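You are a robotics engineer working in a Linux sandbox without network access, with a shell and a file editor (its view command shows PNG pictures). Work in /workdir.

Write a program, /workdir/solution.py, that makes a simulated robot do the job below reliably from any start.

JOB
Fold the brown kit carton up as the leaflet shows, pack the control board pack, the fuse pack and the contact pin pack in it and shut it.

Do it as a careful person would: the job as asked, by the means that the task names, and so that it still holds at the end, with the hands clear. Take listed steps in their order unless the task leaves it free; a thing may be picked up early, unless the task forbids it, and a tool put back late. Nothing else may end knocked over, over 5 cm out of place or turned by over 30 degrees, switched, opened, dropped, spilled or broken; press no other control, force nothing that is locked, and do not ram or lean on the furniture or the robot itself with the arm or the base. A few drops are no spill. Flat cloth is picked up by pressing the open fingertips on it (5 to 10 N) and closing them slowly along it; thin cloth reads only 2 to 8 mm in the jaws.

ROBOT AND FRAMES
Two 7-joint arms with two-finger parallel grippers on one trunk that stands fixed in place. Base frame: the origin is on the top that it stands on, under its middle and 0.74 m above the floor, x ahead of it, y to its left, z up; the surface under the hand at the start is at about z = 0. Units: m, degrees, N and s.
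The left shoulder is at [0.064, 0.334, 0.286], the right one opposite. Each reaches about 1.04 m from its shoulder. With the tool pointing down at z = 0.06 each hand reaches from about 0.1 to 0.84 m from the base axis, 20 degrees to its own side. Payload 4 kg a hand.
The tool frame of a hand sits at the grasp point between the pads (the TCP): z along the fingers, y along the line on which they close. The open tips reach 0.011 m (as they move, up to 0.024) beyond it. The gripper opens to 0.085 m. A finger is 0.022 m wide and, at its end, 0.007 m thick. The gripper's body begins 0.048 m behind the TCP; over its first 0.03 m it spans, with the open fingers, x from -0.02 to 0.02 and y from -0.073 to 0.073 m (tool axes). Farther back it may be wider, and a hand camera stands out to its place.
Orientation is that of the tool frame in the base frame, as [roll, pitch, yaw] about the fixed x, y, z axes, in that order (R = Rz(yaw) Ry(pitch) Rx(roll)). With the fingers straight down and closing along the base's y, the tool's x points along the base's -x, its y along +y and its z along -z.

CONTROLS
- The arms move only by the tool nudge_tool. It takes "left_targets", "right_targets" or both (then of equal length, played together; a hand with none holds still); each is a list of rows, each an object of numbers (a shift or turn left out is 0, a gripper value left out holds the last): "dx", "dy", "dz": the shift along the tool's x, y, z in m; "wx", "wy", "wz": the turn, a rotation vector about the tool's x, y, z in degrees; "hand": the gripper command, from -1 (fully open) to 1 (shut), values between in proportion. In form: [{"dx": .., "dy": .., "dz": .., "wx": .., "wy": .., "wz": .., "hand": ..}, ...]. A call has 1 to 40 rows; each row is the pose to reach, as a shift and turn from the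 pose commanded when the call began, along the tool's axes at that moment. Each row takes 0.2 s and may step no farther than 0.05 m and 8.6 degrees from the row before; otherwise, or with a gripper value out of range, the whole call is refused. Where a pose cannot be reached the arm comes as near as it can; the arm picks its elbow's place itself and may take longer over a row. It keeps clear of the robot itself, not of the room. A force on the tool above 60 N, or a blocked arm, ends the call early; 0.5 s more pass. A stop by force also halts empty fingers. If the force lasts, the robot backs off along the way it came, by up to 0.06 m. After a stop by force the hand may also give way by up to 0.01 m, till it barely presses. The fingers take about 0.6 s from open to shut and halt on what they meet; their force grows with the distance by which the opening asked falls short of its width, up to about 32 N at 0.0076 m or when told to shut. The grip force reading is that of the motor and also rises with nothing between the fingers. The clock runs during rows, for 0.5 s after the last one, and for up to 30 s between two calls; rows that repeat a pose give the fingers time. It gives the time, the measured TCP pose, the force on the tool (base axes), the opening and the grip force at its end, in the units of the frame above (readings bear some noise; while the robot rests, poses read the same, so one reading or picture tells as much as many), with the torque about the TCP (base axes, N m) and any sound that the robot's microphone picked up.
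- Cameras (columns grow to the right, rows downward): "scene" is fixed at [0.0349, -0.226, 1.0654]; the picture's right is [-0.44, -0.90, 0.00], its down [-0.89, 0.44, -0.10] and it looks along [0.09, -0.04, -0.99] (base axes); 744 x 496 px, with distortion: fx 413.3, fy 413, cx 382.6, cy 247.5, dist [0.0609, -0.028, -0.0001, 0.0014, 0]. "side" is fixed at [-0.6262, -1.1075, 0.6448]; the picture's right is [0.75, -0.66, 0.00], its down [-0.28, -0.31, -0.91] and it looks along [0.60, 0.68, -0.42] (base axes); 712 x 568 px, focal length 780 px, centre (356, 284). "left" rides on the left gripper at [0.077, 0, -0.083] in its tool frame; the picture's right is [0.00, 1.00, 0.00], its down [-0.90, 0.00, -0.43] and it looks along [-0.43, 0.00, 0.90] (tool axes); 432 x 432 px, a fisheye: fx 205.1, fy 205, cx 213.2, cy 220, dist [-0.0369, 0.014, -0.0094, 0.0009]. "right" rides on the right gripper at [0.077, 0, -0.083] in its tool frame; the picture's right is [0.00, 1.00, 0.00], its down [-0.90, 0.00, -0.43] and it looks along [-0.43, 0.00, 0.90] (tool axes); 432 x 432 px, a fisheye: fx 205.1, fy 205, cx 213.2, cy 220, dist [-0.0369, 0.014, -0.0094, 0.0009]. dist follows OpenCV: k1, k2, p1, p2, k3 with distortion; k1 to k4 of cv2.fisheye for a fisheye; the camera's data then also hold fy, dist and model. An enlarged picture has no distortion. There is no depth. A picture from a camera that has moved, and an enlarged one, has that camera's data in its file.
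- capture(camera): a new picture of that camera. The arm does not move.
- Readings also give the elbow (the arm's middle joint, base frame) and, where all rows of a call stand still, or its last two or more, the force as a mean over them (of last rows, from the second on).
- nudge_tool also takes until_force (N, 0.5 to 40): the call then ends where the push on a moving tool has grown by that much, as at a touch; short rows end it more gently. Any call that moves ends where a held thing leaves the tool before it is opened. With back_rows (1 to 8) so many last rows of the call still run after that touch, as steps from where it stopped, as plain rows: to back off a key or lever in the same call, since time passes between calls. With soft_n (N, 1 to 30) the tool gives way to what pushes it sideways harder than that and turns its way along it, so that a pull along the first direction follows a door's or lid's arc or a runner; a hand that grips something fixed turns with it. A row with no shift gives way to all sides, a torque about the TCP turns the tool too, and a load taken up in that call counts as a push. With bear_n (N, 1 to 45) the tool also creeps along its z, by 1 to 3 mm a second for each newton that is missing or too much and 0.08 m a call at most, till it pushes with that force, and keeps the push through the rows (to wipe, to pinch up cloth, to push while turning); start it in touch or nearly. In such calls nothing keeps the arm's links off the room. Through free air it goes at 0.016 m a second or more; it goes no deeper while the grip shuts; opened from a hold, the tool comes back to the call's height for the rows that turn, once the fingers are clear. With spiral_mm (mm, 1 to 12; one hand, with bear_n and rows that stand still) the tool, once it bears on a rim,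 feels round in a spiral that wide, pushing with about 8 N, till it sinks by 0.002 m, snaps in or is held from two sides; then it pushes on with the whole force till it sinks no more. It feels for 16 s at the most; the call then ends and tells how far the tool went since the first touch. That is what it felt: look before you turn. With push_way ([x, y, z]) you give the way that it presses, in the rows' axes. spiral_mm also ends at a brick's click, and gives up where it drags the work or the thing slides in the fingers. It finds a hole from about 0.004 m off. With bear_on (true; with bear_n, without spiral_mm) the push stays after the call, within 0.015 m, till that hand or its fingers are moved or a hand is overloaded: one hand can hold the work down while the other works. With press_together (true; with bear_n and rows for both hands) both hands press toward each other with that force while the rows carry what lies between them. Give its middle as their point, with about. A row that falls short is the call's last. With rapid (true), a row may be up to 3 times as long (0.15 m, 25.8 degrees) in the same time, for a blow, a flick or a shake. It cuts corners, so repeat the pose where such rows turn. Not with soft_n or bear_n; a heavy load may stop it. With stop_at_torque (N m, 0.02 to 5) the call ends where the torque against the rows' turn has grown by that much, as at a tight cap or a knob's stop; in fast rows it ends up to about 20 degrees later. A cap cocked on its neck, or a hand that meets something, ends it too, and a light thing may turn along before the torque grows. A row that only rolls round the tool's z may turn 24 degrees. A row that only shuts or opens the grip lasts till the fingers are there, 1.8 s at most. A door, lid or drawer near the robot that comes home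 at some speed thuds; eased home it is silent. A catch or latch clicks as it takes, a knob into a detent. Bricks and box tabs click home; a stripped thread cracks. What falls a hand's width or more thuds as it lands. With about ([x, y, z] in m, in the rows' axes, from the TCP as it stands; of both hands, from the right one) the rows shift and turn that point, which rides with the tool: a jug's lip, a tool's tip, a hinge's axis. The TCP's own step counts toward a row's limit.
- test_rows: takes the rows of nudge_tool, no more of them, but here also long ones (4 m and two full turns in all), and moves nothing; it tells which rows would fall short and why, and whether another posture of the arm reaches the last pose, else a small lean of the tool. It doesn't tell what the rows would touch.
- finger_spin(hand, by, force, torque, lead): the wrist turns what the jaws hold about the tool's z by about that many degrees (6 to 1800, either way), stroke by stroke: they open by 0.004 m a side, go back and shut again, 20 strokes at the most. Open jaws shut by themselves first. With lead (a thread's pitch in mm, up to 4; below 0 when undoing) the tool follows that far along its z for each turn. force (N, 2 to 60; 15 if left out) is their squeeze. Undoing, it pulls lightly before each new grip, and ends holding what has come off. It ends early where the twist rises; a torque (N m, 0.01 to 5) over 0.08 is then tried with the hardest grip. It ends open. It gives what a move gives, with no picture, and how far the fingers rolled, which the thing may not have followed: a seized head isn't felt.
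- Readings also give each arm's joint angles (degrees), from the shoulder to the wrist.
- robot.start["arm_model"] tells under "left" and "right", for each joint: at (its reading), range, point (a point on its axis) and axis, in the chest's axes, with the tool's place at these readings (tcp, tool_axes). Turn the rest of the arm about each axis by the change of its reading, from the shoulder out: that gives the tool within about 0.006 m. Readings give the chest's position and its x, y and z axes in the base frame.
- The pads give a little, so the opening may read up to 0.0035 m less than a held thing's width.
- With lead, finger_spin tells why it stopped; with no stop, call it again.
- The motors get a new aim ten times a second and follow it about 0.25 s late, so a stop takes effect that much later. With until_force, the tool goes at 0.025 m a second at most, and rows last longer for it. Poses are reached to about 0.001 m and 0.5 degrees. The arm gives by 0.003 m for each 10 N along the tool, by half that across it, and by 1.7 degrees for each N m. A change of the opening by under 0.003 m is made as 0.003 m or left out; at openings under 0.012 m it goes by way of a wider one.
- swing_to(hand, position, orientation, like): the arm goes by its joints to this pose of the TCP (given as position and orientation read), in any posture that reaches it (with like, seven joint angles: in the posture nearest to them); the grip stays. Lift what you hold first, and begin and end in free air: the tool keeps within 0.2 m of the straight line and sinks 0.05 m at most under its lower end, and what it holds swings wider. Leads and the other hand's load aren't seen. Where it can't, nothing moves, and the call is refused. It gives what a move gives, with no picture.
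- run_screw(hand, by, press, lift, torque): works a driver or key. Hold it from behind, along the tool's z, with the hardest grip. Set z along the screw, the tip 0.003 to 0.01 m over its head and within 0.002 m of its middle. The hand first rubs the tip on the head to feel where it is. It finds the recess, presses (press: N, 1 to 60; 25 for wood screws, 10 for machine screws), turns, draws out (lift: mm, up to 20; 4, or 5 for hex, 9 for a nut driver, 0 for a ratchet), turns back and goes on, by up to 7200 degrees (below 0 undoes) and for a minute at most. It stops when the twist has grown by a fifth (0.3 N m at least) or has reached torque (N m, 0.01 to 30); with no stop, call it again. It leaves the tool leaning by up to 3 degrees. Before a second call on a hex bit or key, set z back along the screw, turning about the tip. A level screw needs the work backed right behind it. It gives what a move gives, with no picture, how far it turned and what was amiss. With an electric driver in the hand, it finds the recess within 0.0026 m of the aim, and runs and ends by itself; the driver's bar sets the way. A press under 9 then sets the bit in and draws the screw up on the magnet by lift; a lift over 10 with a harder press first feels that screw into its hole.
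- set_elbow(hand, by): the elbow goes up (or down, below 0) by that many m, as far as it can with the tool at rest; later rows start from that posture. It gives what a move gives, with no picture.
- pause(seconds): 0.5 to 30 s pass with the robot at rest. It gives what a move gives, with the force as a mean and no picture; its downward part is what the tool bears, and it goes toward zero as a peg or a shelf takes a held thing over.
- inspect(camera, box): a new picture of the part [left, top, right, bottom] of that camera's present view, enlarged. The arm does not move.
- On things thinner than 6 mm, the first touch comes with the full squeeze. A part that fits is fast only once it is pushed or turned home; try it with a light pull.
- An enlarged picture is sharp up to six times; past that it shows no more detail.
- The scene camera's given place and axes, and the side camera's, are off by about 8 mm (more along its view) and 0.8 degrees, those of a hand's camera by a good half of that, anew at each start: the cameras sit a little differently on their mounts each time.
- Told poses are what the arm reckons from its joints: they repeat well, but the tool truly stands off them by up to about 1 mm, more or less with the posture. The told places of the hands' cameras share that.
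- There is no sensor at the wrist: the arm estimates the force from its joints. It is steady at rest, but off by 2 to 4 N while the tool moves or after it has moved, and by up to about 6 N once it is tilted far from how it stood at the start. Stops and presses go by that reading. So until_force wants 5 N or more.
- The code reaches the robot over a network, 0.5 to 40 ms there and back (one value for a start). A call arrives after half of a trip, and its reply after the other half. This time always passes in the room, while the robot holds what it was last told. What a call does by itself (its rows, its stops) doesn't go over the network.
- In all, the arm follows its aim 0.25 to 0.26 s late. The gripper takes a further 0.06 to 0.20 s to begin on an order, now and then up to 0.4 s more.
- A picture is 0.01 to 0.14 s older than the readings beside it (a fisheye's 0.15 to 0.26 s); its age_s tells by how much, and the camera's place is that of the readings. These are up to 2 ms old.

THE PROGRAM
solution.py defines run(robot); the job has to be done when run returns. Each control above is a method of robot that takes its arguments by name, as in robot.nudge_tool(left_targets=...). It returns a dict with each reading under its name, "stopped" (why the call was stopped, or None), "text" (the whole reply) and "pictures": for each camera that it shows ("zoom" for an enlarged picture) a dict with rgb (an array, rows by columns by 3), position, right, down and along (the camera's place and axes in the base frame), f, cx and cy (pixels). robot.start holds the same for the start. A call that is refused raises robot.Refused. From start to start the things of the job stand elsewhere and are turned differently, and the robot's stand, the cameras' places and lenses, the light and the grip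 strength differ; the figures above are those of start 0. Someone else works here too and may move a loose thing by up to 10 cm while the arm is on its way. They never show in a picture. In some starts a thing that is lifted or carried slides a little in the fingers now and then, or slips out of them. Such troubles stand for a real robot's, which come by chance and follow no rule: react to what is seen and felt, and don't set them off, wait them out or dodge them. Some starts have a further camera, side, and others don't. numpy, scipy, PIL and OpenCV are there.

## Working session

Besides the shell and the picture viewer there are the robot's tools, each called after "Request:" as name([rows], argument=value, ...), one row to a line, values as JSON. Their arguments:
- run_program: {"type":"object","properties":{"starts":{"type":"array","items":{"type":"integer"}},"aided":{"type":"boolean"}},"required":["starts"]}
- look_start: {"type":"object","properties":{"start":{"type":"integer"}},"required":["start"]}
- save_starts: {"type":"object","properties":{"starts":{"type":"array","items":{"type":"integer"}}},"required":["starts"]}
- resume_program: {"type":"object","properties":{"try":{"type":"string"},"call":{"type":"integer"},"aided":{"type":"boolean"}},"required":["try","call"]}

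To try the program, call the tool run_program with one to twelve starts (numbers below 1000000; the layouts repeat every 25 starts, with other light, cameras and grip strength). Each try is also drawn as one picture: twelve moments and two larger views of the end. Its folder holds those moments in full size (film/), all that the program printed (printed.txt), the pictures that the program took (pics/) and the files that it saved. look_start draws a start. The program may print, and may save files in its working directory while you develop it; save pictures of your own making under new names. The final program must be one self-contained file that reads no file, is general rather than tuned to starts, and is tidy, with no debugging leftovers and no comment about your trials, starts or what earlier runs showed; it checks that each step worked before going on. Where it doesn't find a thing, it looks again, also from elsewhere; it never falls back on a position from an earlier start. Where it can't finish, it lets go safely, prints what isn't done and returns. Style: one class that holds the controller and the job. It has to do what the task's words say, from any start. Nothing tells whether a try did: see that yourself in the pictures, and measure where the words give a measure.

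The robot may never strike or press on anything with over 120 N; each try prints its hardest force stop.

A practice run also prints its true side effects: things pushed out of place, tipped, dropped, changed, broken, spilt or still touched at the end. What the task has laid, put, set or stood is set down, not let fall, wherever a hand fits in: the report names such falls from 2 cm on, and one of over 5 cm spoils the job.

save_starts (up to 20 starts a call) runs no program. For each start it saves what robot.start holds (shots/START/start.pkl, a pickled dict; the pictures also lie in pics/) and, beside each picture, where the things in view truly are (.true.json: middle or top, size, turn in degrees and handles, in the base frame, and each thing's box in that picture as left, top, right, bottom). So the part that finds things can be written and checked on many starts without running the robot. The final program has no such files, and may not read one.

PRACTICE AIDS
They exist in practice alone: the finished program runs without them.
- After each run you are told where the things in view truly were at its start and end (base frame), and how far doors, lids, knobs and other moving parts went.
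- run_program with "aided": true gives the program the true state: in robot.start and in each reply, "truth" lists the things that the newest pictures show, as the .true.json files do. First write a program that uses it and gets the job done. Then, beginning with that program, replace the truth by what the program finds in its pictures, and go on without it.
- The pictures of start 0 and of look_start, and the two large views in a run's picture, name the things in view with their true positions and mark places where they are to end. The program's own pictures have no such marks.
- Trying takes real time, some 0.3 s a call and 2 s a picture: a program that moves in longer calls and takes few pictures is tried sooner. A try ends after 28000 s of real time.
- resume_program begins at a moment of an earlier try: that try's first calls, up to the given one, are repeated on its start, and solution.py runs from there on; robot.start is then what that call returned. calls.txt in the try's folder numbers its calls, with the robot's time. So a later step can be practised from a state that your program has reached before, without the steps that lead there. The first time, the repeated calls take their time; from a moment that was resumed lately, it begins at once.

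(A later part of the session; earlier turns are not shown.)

Request:
run_program(starts=[59,76,80,54,63,57,65,67,56,44], aided=true)

```text
start 59: the program ran to its end; ended at 812 s after 455 calls; force stops 0; side effects: none; picture: runs/068_start59/film.png
truly, at the start (base frame, m): brown kit carton middle [0.247, -0.14, 0.002], turned 1.0 degrees; control board pack middle [0.272, 0.276, 0.01], turned 76.0 degrees; brown kit carton inside top [0.247, -0.138, 0.003], turned 1.0 degrees; fuse pack middle [0.078, 0.138, 0.009], turned -92.0 degrees; contact pin pack middle [0.254, -0.38, 0.009], turned -10.0 degrees; brown kit carton right lid wing middle [0.348, 0.062, 0.002], turned to 0.0 degrees (shut 90.0, open 0.0); brown kit carton right back ear middle [0.36, -0.037, 0.002], turned to 0.0 degrees (shut 90.0, open 0.0); brown kit carton lid middle [0.242, 0.056, 0.002], turned to 0.0 degrees (shut 90.0, open 0.0); brown kit carton lid flap middle [0.24, 0.147, 0.002], turned to 0.0 degrees (shut 90.0, open 0.0); brown kit carton back wall middle [0.245, -0.039, 0.002], turned to -0.0 degrees (shut 90.0, open 0.0); brown kit carton right side middle [0.363, -0.137, 0.002], turned to 0.0 degrees (shut 90.0, open 0.0); brown kit carton right front ear middle [0.365, -0.24, 0.002], turned to -0.0 degrees (shut 90.0, open 0.0); brown kit carton inner wall middle [0.251, -0.295, 0.002], turned to 0.0 degrees (shut 90.0, open 0.0); brown kit carton wall top middle [0.25, -0.268, 0.002], turned to -0.0 degrees (shut 90.0, open 0.0); brown kit carton left lid wing middle [0.137, 0.057, 0.002], turned to 0.0 degrees (shut 90.0, open 0.0); brown kit carton front wall middle [0.25, -0.241, 0.002], turned to -0.0 degrees (shut 90.0, open 0.0)
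truly, at the end (base frame, m): brown kit carton middle [0.241, -0.07, 0.015], turned 2.0 degrees; control board pack middle [0.32, 0.421, 0.01], turned 89.0 degrees; brown kit carton inside top [0.241, -0.069, 0.017], turned 2.0 degrees; fuse pack middle [0.291, -0.541, 0.009], turned -180.0 degrees; contact pin pack middle [0.171, -0.571, 0.009], turned -90.0 degrees; brown kit carton left back ear middle [0.173, 0.007, 0.027], turned to 83.0 degrees (shut 90.0, open 0.0); brown kit carton right back ear middle [0.306, 0.012, 0.028], turned to 83.1 degrees (shut 90.0, open 0.0); brown kit carton back wall middle [0.238, 0.029, 0.002], turned to 10.4 degrees (shut 90.0, open 0.0); brown kit carton left side middle [0.148, -0.069, 0.039], turned to 86.7 degrees (shut 90.0, open 0.0); brown kit carton right side middle [0.335, -0.063, 0.039], turned to 84.1 degrees (shut 90.0, open 0.0); brown kit carton lid middle [0.235, 0.124, 0.01], turned to 6.5 degrees (shut 90.0, open 0.0); brown kit carton left front ear middle [0.18, -0.144, 0.055], turned to 81.1 degrees (shut 90.0, open 0.0); brown kit carton right front ear middle [0.309, -0.139, 0.056], turned to 83.6 degrees (shut 90.0, open 0.0); brown kit carton left lid wing middle [0.13, 0.123, 0.01], turned to 0.7 degrees (shut 90.0, open 0.0); brown kit carton right lid wing middle [0.34, 0.131, 0.01], turned to 0.4 degrees (shut 90.0, open 0.0); brown kit carton front wall middle [0.245, -0.169, 0.022], turned to -26.7 degrees (shut 90.0, open 0.0)
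truly, parts that move: brown kit carton right lid wing turns from 90 (shut) to 0 (open) degrees: 0 at the start, 0 to 0.5 on the way, 0.4 at the end; brown kit carton right back ear turns from 90 (shut) to 0 (open) degrees: 0 at the start, -55.5 to 145.2 on the way, 83.1 at the end; brown kit carton lid turns from 90 (shut) to 0 (open) degrees: 0 at the start, -0.2 to 21.2 on the way, 6.5 at the end; brown kit carton lid flap turns from 90 (shut) to 0 (open) degrees: 0 at the start, 0 to 0 on the way, 0 at the end; brown kit carton back wall turns from 90 (shut) to 0 (open) degrees: -0 at the start, -0.1 to 31.4 on the way, 10.4 at the end; brown kit carton right side turns from 90 (shut) to 0 (open) degrees: 0 at the start, 0 to 153.8 on the way, 84.1 at the end; brown kit carton right front ear turns from 90 (shut) to 0 (open) degrees: -0 at the start, -55.5 to 145.1 on the way, 83.6 at the end; brown kit carton inner wall turns from 90 (shut) to 0 (open) degrees: 0 at the start, -9.2 to 6.3 on the way, 0.7 at the end

start 76: the program ran to its end; ended at 1131 s after 649 calls; force stops 0; side effects: none; picture: runs/068_start76/film.png
truly, at the start (base frame, m): brown kit carton middle [0.161, 0.152, 0.002], turned 4.0 degrees; control board pack middle [0.086, 0.583, 0.01], turned 41.0 degrees; brown kit carton inside top [0.16, 0.154, 0.003], turned 4.0 degrees; fuse pack middle [0.269, 0.558, 0.009], turned -89.0 degrees; contact pin pack middle [0.149, -0.259, 0.009], turned -54.0 degrees; brown kit carton right front ear middle [0.284, 0.059, 0.002], turned to -0.0 degrees (shut 90.0, open 0.0); brown kit carton right side middle [0.276, 0.161, 0.002], turned to 0.0 degrees (shut 90.0, open 0.0); brown kit carton right back ear middle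 [0.268, 0.261, 0.002], turned to 0.0 degrees (shut 90.0, open 0.0); brown kit carton front wall middle [0.168, 0.051, 0.002], turned to -0.0 degrees (shut 90.0, open 0.0); brown kit carton wall top middle [0.171, 0.024, 0.002], turned to -0.0 degrees (shut 90.0, open 0.0); brown kit carton inner wall middle [0.173, -0.003, 0.002], turned to 0.0 degrees (shut 90.0, open 0.0); brown kit carton right lid wing middle [0.25, 0.359, 0.002], turned to 0.0 degrees (shut 90.0, open 0.0); brown kit carton back wall middle [0.153, 0.252, 0.002], turned to -0.0 degrees (shut 90.0, open 0.0); brown kit carton lid flap middle [0.138, 0.438, 0.002], turned to 0.0 degrees (shut 90.0, open 0.0)
truly, at the end (base frame, m): brown kit carton middle [0.222, -0.077, 0.002], turned 2.0 degrees; control board pack middle [0.188, -0.095, 0.013], turned -88.0 degrees; brown kit carton inside top [0.222, -0.075, 0.003], turned 2.0 degrees; fuse pack middle [0.253, -0.033, 0.012], turned -179.0 degrees; contact pin pack middle [0.26, -0.096, 0.012], turned -87.0 degrees; brown kit carton wall top middle [0.225, -0.15, 0.05], turned to 80.6 degrees (shut 90.0, open 0.0); brown kit carton lid middle [0.221, -0.07, 0.047], turned to 94.3 degrees (shut 90.0, open 0.0); brown kit carton right front ear middle [0.287, -0.148, 0.026], turned to 89.6 degrees (shut 90.0, open 0.0); brown kit carton front wall middle [0.225, -0.154, 0.026], turned to 89.5 degrees (shut 90.0, open 0.0); brown kit carton back wall middle [0.219, 0.001, 0.026], turned to 87.5 degrees (shut 90.0, open 0.0); brown kit carton inner wall middle [0.225, -0.147, 0.027], turned to 98.4 degrees (shut 90.0, open 0.0); brown kit carton lid flap middle [0.224, -0.142, 0.026], turned to 85.4 degrees (shut 90.0, open 0.0); brown kit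 carton right back ear middle [0.283, -0.001, 0.026], turned to 89.5 degrees (shut 90.0, open 0.0); brown kit carton right lid wing middle [0.309, -0.069, 0.029], turned to 87.8 degrees (shut 90.0, open 0.0); brown kit carton right side middle [0.313, -0.073, 0.026], turned to 89.5 degrees (shut 90.0, open 0.0); brown kit carton left back ear middle [0.154, -0.006, 0.025], turned to 89.4 degrees (shut 90.0, open 0.0)
truly, parts that move: brown kit carton right front ear turns from 90 (shut) to 0 (open) degrees: -0 at the start, -58 to 144 on the way, 89.6 at the end; brown kit carton right side turns from 90 (shut) to 0 (open) degrees: 0 at the start, 0 to 154.5 on the way, 89.5 at the end; brown kit carton right back ear turns from 90 (shut) to 0 (open) degrees: 0 at the start, -58 to 145.6 on the way, 89.5 at the end; brown kit carton front wall turns from 90 (shut) to 0 (open) degrees: -0 at the start, -2.8 to 90.5 on the way, 89.5 at the end; brown kit carton wall top turns from 90 (shut) to 0 (open) degrees: -0 at the start, -0 to 81.1 on the way, 80.6 at the end; brown kit carton inner wall turns from 90 (shut) to 0 (open) degrees: 0 at the start, 0 to 118.4 on the way, 98.4 at the end; brown kit carton right lid wing turns from 90 (shut) to 0 (open) degrees: 0 at the start, 0 to 149.2 on the way, 87.8 at the end; brown kit carton back wall turns from 90 (shut) to 0 (open) degrees: -0 at the start, -0.7 to 90.5 on the way, 87.5 at the end

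start 80: the program ran to its end; ended at 1143 s after 670 calls; force stops 4, the hardest at 76 N; side effects: none; picture: runs/068_start80/film.png
truly, at the start (base frame, m): brown kit carton middle [0.224, -0.134, 0.002], turned -3.0 degrees; control board pack middle [0.197, 0.263, 0.01], turned 39.0 degrees; brown kit carton inside top [0.224, -0.132, 0.003], turned -3.0 degrees; fuse pack middle [0.318, 0.268, 0.009], turned -61.0 degrees; contact pin pack middle [0.278, -0.442, 0.009], turned 5.0 degrees; brown kit carton right front ear middle [0.333, -0.243, 0.002], turned to -0.0 degrees (shut 90.0, open 0.0); brown kit carton right lid wing middle [0.34, 0.059, 0.002], turned to 0.0 degrees (shut 90.0, open 0.0); brown kit carton right side middle [0.339, -0.14, 0.002], turned to 0.0 degrees (shut 90.0, open 0.0); brown kit carton right back ear middle [0.344, -0.04, 0.002], turned to 0.0 degrees (shut 90.0, open 0.0); brown kit carton inner wall middle [0.215, -0.289, 0.002], turned to 0.0 degrees (shut 90.0, open 0.0); brown kit carton wall top middle [0.217, -0.262, 0.002], turned to -0.0 degrees (shut 90.0, open 0.0); brown kit carton front wall middle [0.218, -0.235, 0.002], turned to -0.0 degrees (shut 90.0, open 0.0); brown kit carton lid middle [0.234, 0.062, 0.002], turned to 0.0 degrees (shut 90.0, open 0.0); brown kit carton lid flap middle [0.239, 0.153, 0.002], turned to 0.0 degrees (shut 90.0, open 0.0); brown kit carton back wall middle [0.229, -0.034, 0.002], turned to -0.0 degrees (shut 90.0, open 0.0)
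truly, at the end (base frame, m): brown kit carton middle [0.202, -0.188, 0.002], turned -20.0 degrees; control board pack middle [0.171, -0.17, 0.013], turned -111.0 degrees; brown kit carton inside top [0.202, -0.187, 0.003], turned -20.0 degrees; fuse pack middle [0.249, -0.155, 0.012], turned -20.0 degrees; contact pin pack middle [0.235, -0.206, 0.012], turned 70.0 degrees; brown kit carton lid flap middle [0.245, -0.068, 0.186], turned to 52.8 degrees (shut 90.0, open 0.0); brown kit carton lid middle [0.245, -0.068, 0.102], turned to 41.3 degrees (shut 90.0, open 0.0)
truly, parts that move: brown kit carton right front ear turns from 90 (shut) to 0 (open) degrees: -0 at the start, -53.9 to 145 on the way, 86.7 at the end; brown kit carton right lid wing turns from 90 (shut) to 0 (open) degrees: 0 at the start, 0 to 149.3 on the way, 87.7 at the end; brown kit carton right side turns from 90 (shut) to 0 (open) degrees: 0 at the start, 0 to 153.4 on the way, 89.2 at the end; brown kit carton right back ear turns from 90 (shut) to 0 (open) degrees: 0 at the start, -53.9 to 143 on the way, 84.8 at the end; brown kit carton inner wall turns from 90 (shut) to 0 (open) degrees: 0 at the start, 0 to 108.9 on the way, 63.3 at the end; brown kit carton wall top turns from 90 (shut) to 0 (open) degrees: -0 at the start, -0 to 81.3 on the way, 47.4 at the end; brown kit carton front wall turns from 90 (shut) to 0 (open) degrees: -0 at the start, -2 to 90.5 on the way, 52 at the end; brown kit carton lid turns from 90 (shut) to 0 (open) degrees: 0 at the start, -3 to 79 on the way, 41.3 at the end

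start 54: the program ran to its end; ended at 1306 s after 721 calls; force stops 0; side effects: none; picture: runs/068_start54/film.png
truly, at the start (base frame, m): brown kit carton middle [0.196, 0.115, 0.002], turned -168.0 degrees; control board pack middle [0.173, -0.288, 0.01], turned 99.0 degrees; brown kit carton inside top [0.196, 0.114, 0.003], turned -168.0 degrees; fuse pack middle [0.02, -0.162, 0.009], turned -122.0 degrees; contact pin pack middle [0.188, 0.455, 0.009], turned 101.0 degrees; clipboard middle [0.46, 0.63, 0.009], turned -87.0 degrees; brown kit carton left lid wing middle [0.341, -0.057, 0.002], turned to 0.0 degrees (shut 90.0, open 0.0); brown kit carton left back ear middle [0.33, 0.042, 0.002], turned to 0.0 degrees (shut 90.0, open 0.0); leaflet middle [0.468, 0.193, 0.133], turned -94.0 degrees; brown kit carton lid middle [0.238, -0.076, 0.002], turned to 0.0 degrees (shut 90.0, open 0.0); brown kit carton back wall middle [0.218, 0.017, 0.002], turned to -0.0 degrees (shut 90.0, open 0.0); brown kit carton lid flap middle [0.257, -0.165, 0.002], turned to 0.0 degrees (shut 90.0, open 0.0); brown kit carton left side middle [0.309, 0.14, 0.002], turned to 0.0 degrees (shut 90.0, open 0.0); brown kit carton right lid wing middle [0.136, -0.102, 0.002], turned to 0.0 degrees (shut 90.0, open 0.0); brown kit carton right back ear middle [0.105, -0.007, 0.002], turned to 0.0 degrees (shut 90.0, open 0.0); brown kit carton left front ear middle [0.287, 0.24, 0.002], turned to -0.0 degrees (shut 90.0, open 0.0)
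truly, at the end (base frame, m): brown kit carton middle [0.239, 0.077, 0.002], turned -179.0 degrees; control board pack middle [0.207, 0.091, 0.013], turned 91.0 degrees; brown kit carton inside top [0.239, 0.076, 0.003], turned -179.0 degrees; fuse pack middle [0.275, 0.032, 0.012], turned -179.0 degrees; contact pin pack middle [0.277, 0.096, 0.012], turned 91.0 degrees; leaflet middle [0.468, 0.193, 0.133], turned -94.0 degrees; tape dispenser middle [0.53, -0.33, 0.036], turned -80.0 degrees; brown kit carton lid flap middle [0.245, -0.197, 0.038], turned to 50.2 degrees (shut 90.0, open 0.0); clipboard middle [0.46, 0.63, 0.009], turned -87.0 degrees
truly, parts that move: brown kit carton left lid wing turns from 90 (shut) to 0 (open) degrees: 0 at the start, 0 to 148.3 on the way, 87 at the end; brown kit carton left back ear turns from 90 (shut) to 0 (open) degrees: 0 at the start, -54.8 to 145.5 on the way, 83.8 at the end; brown kit carton lid turns from 90 (shut) to 0 (open) degrees: 0 at the start, -30.8 to 2.1 on the way, -29.4 at the end; brown kit carton back wall turns from 90 (shut) to 0 (open) degrees: -0 at the start, -0.6 to 35 on the way, 28.7 at the end; brown kit carton lid flap turns from 90 (shut) to 0 (open) degrees: 0 at the start, 0 to 96.3 on the way, 50.2 at the end; brown kit carton left side turns from 90 (shut) to 0 (open) degrees: 0 at the start, 0 to 153.7 on the way, 89.4 at the end; brown kit carton right lid wing turns from 90 (shut) to 0 (open) degrees: 0 at the start, 0 to 149.4 on the way, 87.4 at the end; brown kit carton right back ear turns from 90 (shut) to 0 (open) degrees: 0 at the start, -51.1 to 145.5 on the way, 84.1 at the end

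start 63: the program ran to its end; ended at 960 s after 560 calls; force stops 0; side effects: kit orders was pushed out of place; picture: runs/068_start63/film.png
truly, at the start (base frame, m): brown kit carton middle [0.077, -0.156, 0.002], turned 171.0 degrees; control board pack middle [0.238, -0.563, 0.01], turned -147.0 degrees; brown kit carton inside top [0.077, -0.158, 0.003], turned 171.0 degrees; fuse pack middle [0.132, -0.721, 0.009], turned -96.0 degrees; contact pin pack middle [0.173, 0.132, 0.009], turned 113.0 degrees; leaflet middle [0.48, -0.316, 0.133], turned -87.0 degrees; brown kit carton left front ear middle [0.208, -0.074, 0.002], turned to -0.0 degrees (shut 90.0, open 0.0); brown kit carton left lid wing middle [0.148, -0.37, 0.002], turned to 0.0 degrees (shut 90.0, open 0.0); brown kit carton left side middle [0.191, -0.175, 0.002], turned to 0.0 degrees (shut 90.0, open 0.0); clipboard middle [0.46, 0.23, 0.009], turned -87.0 degrees; brown kit carton inner wall middle [0.103, -0.003, 0.002], turned to 0.0 degrees (shut 90.0, open 0.0); brown kit carton wall top middle [0.098, -0.03, 0.002], turned to -0.0 degrees (shut 90.0, open 0.0); brown kit carton left back ear middle [0.174, -0.274, 0.002], turned to 0.0 degrees (shut 90.0, open 0.0); brown kit carton front wall middle [0.094, -0.057, 0.002], turned to -0.0 degrees (shut 90.0, open 0.0); tape dispenser middle [0.53, -0.73, 0.036], turned -80.0 degrees; brown kit carton lid flap middle [0.03, -0.44, 0.002], turned to 0.0 degrees (shut 90.0, open 0.0)
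truly, at the end (base frame, m): brown kit carton middle [0.182, 0.078, 0.002], turned -179.0 degrees; control board pack middle [0.157, 0.089, 0.013], turned -91.0 degrees; brown kit carton inside top [0.182, 0.077, 0.003], turned -179.0 degrees; fuse pack middle [0.434, -0.368, 0.009], turned -69.0 degrees; contact pin pack middle [0.347, -0.66, 0.009], turned 0.0 degrees; brown kit carton left back ear middle [0.248, 0.003, 0.026], turned to 84.0 degrees (shut 90.0, open 0.0); brown kit carton left lid wing middle [0.271, -0.084, 0.09], turned to 88.3 degrees (shut 90.0, open 0.0); brown kit carton left side middle [0.274, 0.079, 0.026], turned to 88.7 degrees (shut 90.0, open 0.0); brown kit carton back wall middle [0.183, -0.017, 0.016], turned to 37.3 degrees (shut 90.0, open 0.0); brown kit carton lid middle [0.184, -0.094, 0.074], turned to -0.5 degrees (shut 90.0, open 0.0); brown kit carton wall top middle [0.182, 0.152, 0.05], turned to 80.7 degrees (shut 90.0, open 0.0); brown kit carton right back ear middle [0.118, 0.002, 0.026], turned to 84.2 degrees (shut 90.0, open 0.0); brown kit carton inner wall middle [0.182, 0.148, 0.027], turned to 98.4 degrees (shut 90.0, open 0.0); brown kit carton front wall middle [0.182, 0.155, 0.026], turned to 89.5 degrees (shut 90.0, open 0.0); brown kit carton lid flap middle [0.184, -0.152, 0.136], turned to 50.2 degrees (shut 90.0, open 0.0); brown kit carton right lid wing middle [0.096, -0.086, 0.09], turned to 87.9 degrees (shut 90.0, open 0.0)
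truly, parts that move: brown kit carton left front ear turns from 90 (shut) to 0 (open) degrees: -0 at the start, -63.7 to 146.3 on the way, 89.9 at the end; brown kit carton left lid wing turns from 90 (shut) to 0 (open) degrees: 0 at the start, 0 to 150.3 on the way, 88.3 at the end; brown kit carton left side turns from 90 (shut) to 0 (open) degrees: 0 at the start, 0 to 156.3 on the way, 88.7 at the end; brown kit carton inner wall turns from 90 (shut) to 0 (open) degrees: 0 at the start, 0 to 129.6 on the way, 98.4 at the end; brown kit carton wall top turns from 90 (shut) to 0 (open) degrees: -0 at the start, -0 to 82.8 on the way, 80.7 at the end; brown kit carton left back ear turns from 90 (shut) to 0 (open) degrees: 0 at the start, -63.7 to 143.8 on the way, 84 at the end; brown kit carton front wall turns from 90 (shut) to 0 (open) degrees: -0 at the start, -0.6 to 90.6 on the way, 89.5 at the end; brown kit carton lid flap turns from 90 (shut) to 0 (open) degrees: 0 at the start, 0 to 91.5 on the way, 50.2 at the end

start 57: the program ran to its end; ended at 903 s after 522 calls; force stops 0; side effects: none; picture: runs/068_start57/film.png
truly, at the start (base frame, m): brown kit carton middle [0.193, -0.024, 0.002], turned -37.0 degrees; control board pack middle [0.249, 0.299, 0.01], turned -21.0 degrees; brown kit carton inside top [0.194, -0.022, 0.003], turned -37.0 degrees; fuse pack middle [0.076, 0.202, 0.009], turned -173.0 degrees; contact pin pack middle [0.249, -0.275, 0.009], turned -34.0 degrees; brown kit carton lid flap middle [0.367, 0.204, 0.002], turned to 0.0 degrees (shut 90.0, open 0.0); brown kit carton right lid wing middle [0.398, 0.071, 0.002], turned to 0.0 degrees (shut 90.0, open 0.0); brown kit carton lid middle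 [0.312, 0.132, 0.002], turned to -0.0 degrees (shut 90.0, open 0.0); brown kit carton left lid wing middle [0.23, 0.199, 0.002], turned to 0.0 degrees (shut 90.0, open 0.0); brown kit carton right back ear middle [0.346, -0.014, 0.002], turned to 0.0 degrees (shut 90.0, open 0.0); brown kit carton right side middle [0.285, -0.094, 0.002], turned to 0.0 degrees (shut 90.0, open 0.0); brown kit carton back wall middle [0.254, 0.056, 0.002], turned to -0.0 degrees (shut 90.0, open 0.0); brown kit carton right front ear middle [0.223, -0.175, 0.002], turned to -0.0 degrees (shut 90.0, open 0.0); brown kit carton left back ear middle [0.162, 0.126, 0.002], turned to 0.0 degrees (shut 90.0, open 0.0)
truly, at the end (base frame, m): brown kit carton middle [0.241, -0.08, 0.002], turned -4.0 degrees; control board pack middle [0.206, -0.092, 0.013], turned -95.0 degrees; brown kit carton inside top [0.241, -0.078, 0.003], turned -4.0 degrees; fuse pack middle [0.278, -0.038, 0.012], turned -4.0 degrees; contact pin pack middle [0.277, -0.102, 0.012], turned -94.0 degrees; brown kit carton wall top middle [0.236, -0.153, 0.05], turned to 80.3 degrees (shut 90.0, open 0.0); brown kit carton lid middle [0.242, -0.073, 0.047], turned to 94.3 degrees (shut 90.0, open 0.0); brown kit carton back wall middle [0.247, -0.003, 0.026], turned to 87.5 degrees (shut 90.0, open 0.0); brown kit carton right front ear middle [0.298, -0.158, 0.026], turned to 89.6 degrees (shut 90.0, open 0.0); brown kit carton front wall middle [0.236, -0.157, 0.026], turned to 89.5 degrees (shut 90.0, open 0.0); brown kit carton inner wall middle [0.236, -0.15, 0.027], turned to 98.7 degrees (shut 90.0, open 0.0); brown kit carton right back ear middle [0.311, -0.011, 0.026], turned to 89.4 degrees (shut 90.0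, open 0.0); brown kit carton lid flap middle [0.236, -0.145, 0.025], turned to 85.4 degrees (shut 90.0, open 0.0); brown kit carton right lid wing middle [0.329, -0.082, 0.029], turned to 87.8 degrees (shut 90.0, open 0.0); brown kit carton right side middle [0.333, -0.087, 0.026], turned to 89.6 degrees (shut 90.0, open 0.0); brown kit carton left back ear middle [0.182, -0.002, 0.026], turned to 89.4 degrees (shut 90.0, open 0.0)
truly, parts that move: brown kit carton lid flap turns from 90 (shut) to 0 (open) degrees: 0 at the start, 0 to 104.5 on the way, 85.4 at the end; brown kit carton right lid wing turns from 90 (shut) to 0 (open) degrees: 0 at the start, 0 to 150.5 on the way, 87.8 at the end; brown kit carton lid turns from 90 (shut) to 0 (open) degrees: -0 at the start, -5.4 to 94.3 on the way, 94.3 at the end; brown kit carton left lid wing turns from 90 (shut) to 0 (open) degrees: 0 at the start, 0 to 149.9 on the way, 87.8 at the end; brown kit carton right back ear turns from 90 (shut) to 0 (open) degrees: 0 at the start, -56.3 to 146.7 on the way, 89.4 at the end; brown kit carton right side turns from 90 (shut) to 0 (open) degrees: 0 at the start, 0 to 154.1 on the way, 89.6 at the end; brown kit carton back wall turns from 90 (shut) to 0 (open) degrees: -0 at the start, -7.9 to 90.5 on the way, 87.5 at the end; brown kit carton right front ear turns from 90 (shut) to 0 (open) degrees: -0 at the start, -56.3 to 145.7 on the way, 89.6 at the end

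start 65: the program ran to its end; ended at 1084 s after 614 calls; force stops 1, the hardest at 62 N; side effects: none; picture: runs/068_start65/film.png
truly, at the start (base frame, m): brown kit carton middle [0.126, 0.147, 0.002], turned -4.0 degrees; control board pack middle [-0.014, 0.607, 0.01], turned -58.0 degrees; brown kit carton inside top [0.127, 0.148, 0.003], turned -4.0 degrees; fuse pack middle [0.195, 0.646, 0.009], turned 156.0 degrees; contact pin pack middle [0.024, -0.116, 0.009], turned -30.0 degrees; brown kit carton right front ear middle [0.234, 0.036, 0.002], turned to -0.0 degrees (shut 90.0, open 0.0); brown kit carton right side middle [0.242, 0.138, 0.002], turned to 0.0 degrees (shut 90.0, open 0.0); brown kit carton right back ear middle [0.249, 0.238, 0.002], turned to 0.0 degrees (shut 90.0, open 0.0); brown kit carton right lid wing middle [0.246, 0.338, 0.002], turned to 0.0 degrees (shut 90.0, open 0.0); brown kit carton front wall middle [0.119, 0.046, 0.002], turned to -0.0 degrees (shut 90.0, open 0.0); brown kit carton wall top middle [0.117, 0.019, 0.002], turned to -0.0 degrees (shut 90.0, open 0.0); brown kit carton inner wall middle [0.115, -0.008, 0.002], turned to 0.0 degrees (shut 90.0, open 0.0); brown kit carton back wall middle [0.134, 0.247, 0.002], turned to -0.0 degrees (shut 90.0, open 0.0); brown kit carton lid flap middle [0.148, 0.433, 0.002], turned to 0.0 degrees (shut 90.0, open 0.0); brown kit carton lid middle [0.141, 0.342, 0.002], turned to 0.0 degrees (shut 90.0, open 0.0)
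truly, at the end (base frame, m): brown kit carton middle [0.198, -0.08, 0.002], turned -2.0 degrees; control board pack middle [0.163, -0.092, 0.013], turned 88.0 degrees; brown kit carton inside top [0.198, -0.078, 0.003], turned -2.0 degrees; fuse pack middle [0.232, -0.038, 0.012], turned -2.0 degrees; contact pin pack middle [0.234, -0.1, 0.012], turned 89.0 degrees; brown kit carton wall top middle [0.196, -0.153, 0.05], turned to 87.8 degrees (shut 90.0, open 0.0); brown kit carton lid middle [0.198, -0.073, 0.048], turned to 93.5 degrees (shut 90.0, open 0.0); brown kit carton right front ear middle [0.259, -0.155, 0.026], turned to 89.6 degrees (shut 90.0, open 0.0); brown kit carton front wall middle [0.196, -0.156, 0.026], turned to 89.4 degrees (shut 90.0, open 0.0); brown kit carton back wall middle [0.2, -0.002, 0.026], turned to 87.4 degrees (shut 90.0, open 0.0); brown kit carton inner wall middle [0.196, -0.149, 0.026], turned to 91.3 degrees (shut 90.0, open 0.0); brown kit carton lid flap middle [0.196, -0.145, 0.028], turned to 86.2 degrees (shut 90.0, open 0.0); brown kit carton right back ear middle [0.265, -0.008, 0.026], turned to 89.4 degrees (shut 90.0, open 0.0); brown kit carton right lid wing middle [0.286, -0.078, 0.03], turned to 87.7 degrees (shut 90.0, open 0.0); brown kit carton right side middle [0.29, -0.082, 0.026], turned to 89.4 degrees (shut 90.0, open 0.0); brown kit carton left back ear middle [0.135, -0.004, 0.026], turned to 89.4 degrees (shut 90.0, open 0.0)
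truly, parts that move: brown kit carton right front ear turns from 90 (shut) to 0 (open) degrees: -0 at the start, -53.9 to 144.1 on the way, 89.6 at the end; brown kit carton right side turns from 90 (shut) to 0 (open) degrees: 0 at the start, 0 to 153.4 on the way, 89.4 at the end; brown kit carton right back ear turns from 90 (shut) to 0 (open) degrees: 0 at the start, -53.9 to 145.9 on the way, 89.4 at the end; brown kit carton right lid wing turns from 90 (shut) to 0 (open) degrees: 0 at the start, 0 to 147.9 on the way, 87.7 at the end; brown kit carton front wall turns from 90 (shut) to 0 (open) degrees: -0 at the start, -0.8 to 90.5 on the way, 89.4 at the end; brown kit carton wall top turns from 90 (shut) to 0 (open) degrees: -0 at the start, -0 to 88.3 on the way, 87.8 at the end; brown kit carton inner wall turns from 90 (shut) to 0 (open) degrees: 0 at the start, 0 to 119.3 on the way, 91.3 at the end; brown kit carton back wall turns from 90 (shut) to 0 (open) degrees: -0 at the start, -3.6 to 90.6 on the way, 87.4 at the end

start 67: the program ran to its end; ended at 707 s after 425 calls; force stops 0; side effects: none; picture: runs/068_start67/film.png
truly, at the start (base frame, m): brown kit carton middle [0.057, -0.159, 0.002], turned -14.0 degrees; control board pack middle [0.149, 0.223, 0.01], turned 136.0 degrees; brown kit carton inside top [0.058, -0.157, 0.003], turned -14.0 degrees; fuse pack middle [-0.004, 0.254, 0.009], turned -169.0 degrees; contact pin pack middle [0.214, -0.361, 0.009], turned -15.0 degrees
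truly, at the end (base frame, m): brown kit carton middle [0.242, -0.079, 0.002], turned -2.0 degrees; control board pack middle [0.26, -0.508, 0.01], turned 91.0 degrees; brown kit carton inside top [0.242, -0.077, 0.003], turned -2.0 degrees; fuse pack middle [-0.004, 0.254, 0.009], turned -169.0 degrees; contact pin pack middle [0.141, -0.601, 0.009], turned -90.0 degrees; brown kit carton lid middle [0.248, 0.117, 0.002], turned to 0.1 degrees (shut 90.0, open 0.0); brown kit carton back wall middle [0.245, 0.022, 0.002], turned to -0.1 degrees (shut 90.0, open 0.0); brown kit carton left back ear middle [0.179, -0.001, 0.026], turned to 83.0 degrees (shut 90.0, open 0.0); brown kit carton right back ear middle [0.31, -0.005, 0.027], turned to 83.2 degrees (shut 90.0, open 0.0); brown kit carton left lid wing middle [0.142, 0.123, 0.002], turned to 0.7 degrees (shut 90.0, open 0.0); brown kit carton right lid wing middle [0.353, 0.117, 0.002], turned to 0.6 degrees (shut 90.0, open 0.0); brown kit carton lid flap middle [0.25, 0.208, 0.002], turned to 0.0 degrees (shut 90.0, open 0.0); brown kit carton inner wall middle [0.239, -0.186, 0.053], turned to 57.4 degrees (shut 90.0, open 0.0); brown kit carton left side middle [0.15, -0.076, 0.026], turned to 88.0 degrees (shut 90.0, open 0.0); brown kit carton right side middle [0.334, -0.082, 0.026], turned to 87.7 degrees (shut 90.0, open 0.0); brown kit carton wall top middle [0.239, -0.198, 0.03], turned to 34.3 degrees (shut 90.0, open 0.0)
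truly, parts that move: brown kit carton right lid wing turns from 90 (shut) to 0 (open) degrees: 0 at the start, 0 to 0.6 on the way, 0.6 at the end; brown kit carton right back ear turns from 90 (shut) to 0 (open) degrees: 0 at the start, -49.4 to 144.2 on the way, 83.2 at the end; brown kit carton lid flap turns from 90 (shut) to 0 (open) degrees: 0 at the start, 0 to 0 on the way, 0 at the end; brown kit carton lid turns from 90 (shut) to 0 (open) degrees: 0 at the start, -0.2 to 3.2 on the way, 0.1 at the end; brown kit carton back wall turns from 90 (shut) to 0 (open) degrees: 0 at the start, -4.2 to 1.2 on the way, -0.1 at the end; brown kit carton right side turns from 90 (shut) to 0 (open) degrees: 0 at the start, 0 to 152.1 on the way, 87.7 at the end; brown kit carton front wall turns from 90 (shut) to 0 (open) degrees: -0 at the start, -0.5 to 90.5 on the way, 31.9 at the end; brown kit carton right front ear turns from 90 (shut) to 0 (open) degrees: -0 at the start, -49.5 to 145.9 on the way, 84.9 at the end

start 56: the program ran to its end; ended at 830 s after 470 calls; force stops 0; side effects: none; picture: runs/068_start56/film.png
truly, at the start (base frame, m): brown kit carton middle [0.15, -0.149, 0.002], turned 171.0 degrees; control board pack middle [0.15, -0.666, 0.01], turned -56.0 degrees; brown kit carton inside top [0.15, -0.151, 0.003], turned 171.0 degrees; fuse pack middle [0.079, -0.548, 0.009], turned -89.0 degrees; contact pin pack middle [0.102, 0.176, 0.009], turned -7.0 degrees; leaflet middle [0.465, -0.23, 0.133], turned -90.0 degrees; brown kit carton left front ear middle [0.281, -0.067, 0.002], turned to -0.0 degrees (shut 90.0, open 0.0); brown kit carton left side middle [0.264, -0.168, 0.002], turned to 0.0 degrees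 (shut 90.0, open 0.0); clipboard middle [0.46, 0.23, 0.009], turned -87.0 degrees; brown kit carton lid flap middle [0.103, -0.433, 0.002], turned to 0.0 degrees (shut 90.0, open 0.0)
truly, at the end (base frame, m): brown kit carton middle [0.241, 0.035, 0.002], turned 169.0 degrees; control board pack middle [0.207, 0.052, 0.013], turned 79.0 degrees; brown kit carton inside top [0.24, 0.033, 0.003], turned 169.0 degrees; fuse pack middle [0.079, -0.548, 0.009], turned -89.0 degrees; contact pin pack middle [0.319, -0.507, 0.009], turned -90.0 degrees; brown kit carton wall top middle [0.255, 0.107, 0.05], turned to 88.7 degrees (shut 90.0, open 0.0); brown kit carton right side middle [0.151, 0.053, 0.026], turned to 89.2 degrees (shut 90.0, open 0.0); brown kit carton right front ear middle [0.194, 0.119, 0.026], turned to 89.6 degrees (shut 90.0, open 0.0); brown kit carton inner wall middle [0.254, 0.103, 0.026], turned to 90.5 degrees (shut 90.0, open 0.0); brown kit carton front wall middle [0.256, 0.11, 0.026], turned to 89.4 degrees (shut 90.0, open 0.0); brown kit carton right back ear middle [0.162, -0.027, 0.026], turned to 84.7 degrees (shut 90.0, open 0.0); brown kit carton left front ear middle [0.316, 0.095, 0.026], turned to 89.6 degrees (shut 90.0, open 0.0); brown kit carton back wall middle [0.222, -0.059, 0.016], turned to 37.1 degrees (shut 90.0, open 0.0); brown kit carton left side middle [0.331, 0.017, 0.026], turned to 89.4 degrees (shut 90.0, open 0.0); brown kit carton left back ear middle [0.289, -0.052, 0.026], turned to 84.9 degrees (shut 90.0, open 0.0); brown kit carton right lid wing middle [0.123, -0.104, 0.093], turned to 86.9 degrees (shut 90.0, open 0.0)
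truly, parts that move: brown kit carton left front ear turns from 90 (shut) to 0 (open) degrees: -0 at the start, -60.2 to 144.7 on the way, 89.6 at the end; brown kit carton left side turns from 90 (shut) to 0 (open) degrees: 0 at the start, 0 to 155.2 on the way, 89.4 at the end; brown kit carton lid flap turns from 90 (shut) to 0 (open) degrees: 0 at the start, 0 to 81.6 on the way, 45.6 at the end; brown kit carton inner wall turns from 90 (shut) to 0 (open) degrees: 0 at the start, 0 to 132.2 on the way, 90.5 at the end; brown kit carton wall top turns from 90 (shut) to 0 (open) degrees: -0 at the start, -0 to 89.8 on the way, 88.7 at the end; brown kit carton front wall turns from 90 (shut) to 0 (open) degrees: -0 at the start, -1.7 to 90.5 on the way, 89.4 at the end; brown kit carton back wall turns from 90 (shut) to 0 (open) degrees: -0 at the start, -0.4 to 37.1 on the way, 37.1 at the end; brown kit carton left back ear turns from 90 (shut) to 0 (open) degrees: 0 at the start, -60.2 to 145 on the way, 84.9 at the end

start 44: the program ran to its end; ended at 212 s after 113 calls; force stops 0; side effects: none; picture: runs/068_start44/film.png
truly, at the start (base frame, m): brown kit carton middle [0.051, -0.16, 0.002], turned -163.0 degrees; control board pack middle [-0.002, -0.598, 0.01], turned -15.0 degrees; brown kit carton inside top [0.051, -0.162, 0.003], turned -163.0 degrees; fuse pack middle [0.235, -0.619, 0.009], turned 3.0 degrees; contact pin pack middle [0.083, 0.113, 0.009], turned -160.0 degrees; leaflet middle [0.395, -0.201, 0.133], turned -102.0 degrees; tape dispenser middle [0.53, -0.73, 0.036], turned -80.0 degrees; clipboard middle [0.46, 0.23, 0.009], turned -87.0 degrees
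truly, at the end (base frame, m): brown kit carton middle [0.146, 0.075, 0.002], turned -179.0 degrees; control board pack middle [-0.002, -0.598, 0.01], turned -15.0 degrees; brown kit carton inside top [0.146, 0.073, 0.003], turned -179.0 degrees; fuse pack middle [0.235, -0.619, 0.009], turned 3.0 degrees; contact pin pack middle [0.351, -0.569, 0.009], turned 90.0 degrees; brown kit carton right side middle [0.03, 0.072, 0.002], turned to 0.3 degrees (shut 90.0, open 0.0); brown kit carton front wall middle [0.143, 0.175, 0.002], turned to 0.0 degrees (shut 90.0, open 0.0); brown kit carton right back ear middle [0.033, -0.029, 0.002], turned to 0.2 degrees (shut 90.0, open 0.0); brown kit carton back wall middle [0.148, -0.026, 0.002], turned to 0.1 degrees (shut 90.0, open 0.0); brown kit carton right front ear middle [0.028, 0.174, 0.002], turned to 0.0 degrees (shut 90.0, open 0.0); brown kit carton left side middle [0.237, 0.077, 0.026], turned to 90.3 degrees (shut 90.0, open 0.0); brown kit carton wall top middle [0.142, 0.203, 0.002], turned to 0.1 degrees (shut 90.0, open 0.0); brown kit carton inner wall middle [0.142, 0.23, 0.002], turned to 0.0 degrees (shut 90.0, open 0.0); brown kit carton left back ear middle [0.253, -0.019, 0.026], turned to -30.9 degrees (shut 90.0, open 0.0); brown kit carton left front ear middle [0.25, 0.176, 0.026], turned to -30.9 degrees (shut 90.0, open 0.0); brown kit carton lid middle [0.151, -0.122, 0.002], turned to -0.1 degrees (shut 90.0, open 0.0)
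truly, parts that move: brown kit carton left lid wing turns from 90 (shut) to 0 (open) degrees: 0 at the start, 0 to 0.5 on the way, 0.5 at the end; brown kit carton left front ear turns from 90 (shut) to 0 (open) degrees: -0 at the start, -60.6 to -0 on the way, -30.9 at the end; brown kit carton left side turns from 90 (shut) to 0 (open) degrees: 0 at the start, 0 to 155.3 on the way, 90.3 at the end; brown kit carton left back ear turns from 90 (shut) to 0 (open) degrees: 0 at the start, -60.6 to 0.1 on the way, -30.9 at the end; brown kit carton back wall turns from 90 (shut) to 0 (open) degrees: -0 at the start, -0 to 0.2 on the way, 0.1 at the end; brown kit carton lid turns from 90 (shut) to 0 (open) degrees: 0 at the start, -0.1 to 0 on the way, -0.1 at the end; brown kit carton front wall turns from 90 (shut) to 0 (open) degrees: -0 at the start, -0 to -0 on the way, 0 at the end; brown kit carton right back ear turns from 90 (shut) to 0 (open) degrees: 0 at the start, 0 to 0.2 on the way, 0.2 at the end
```

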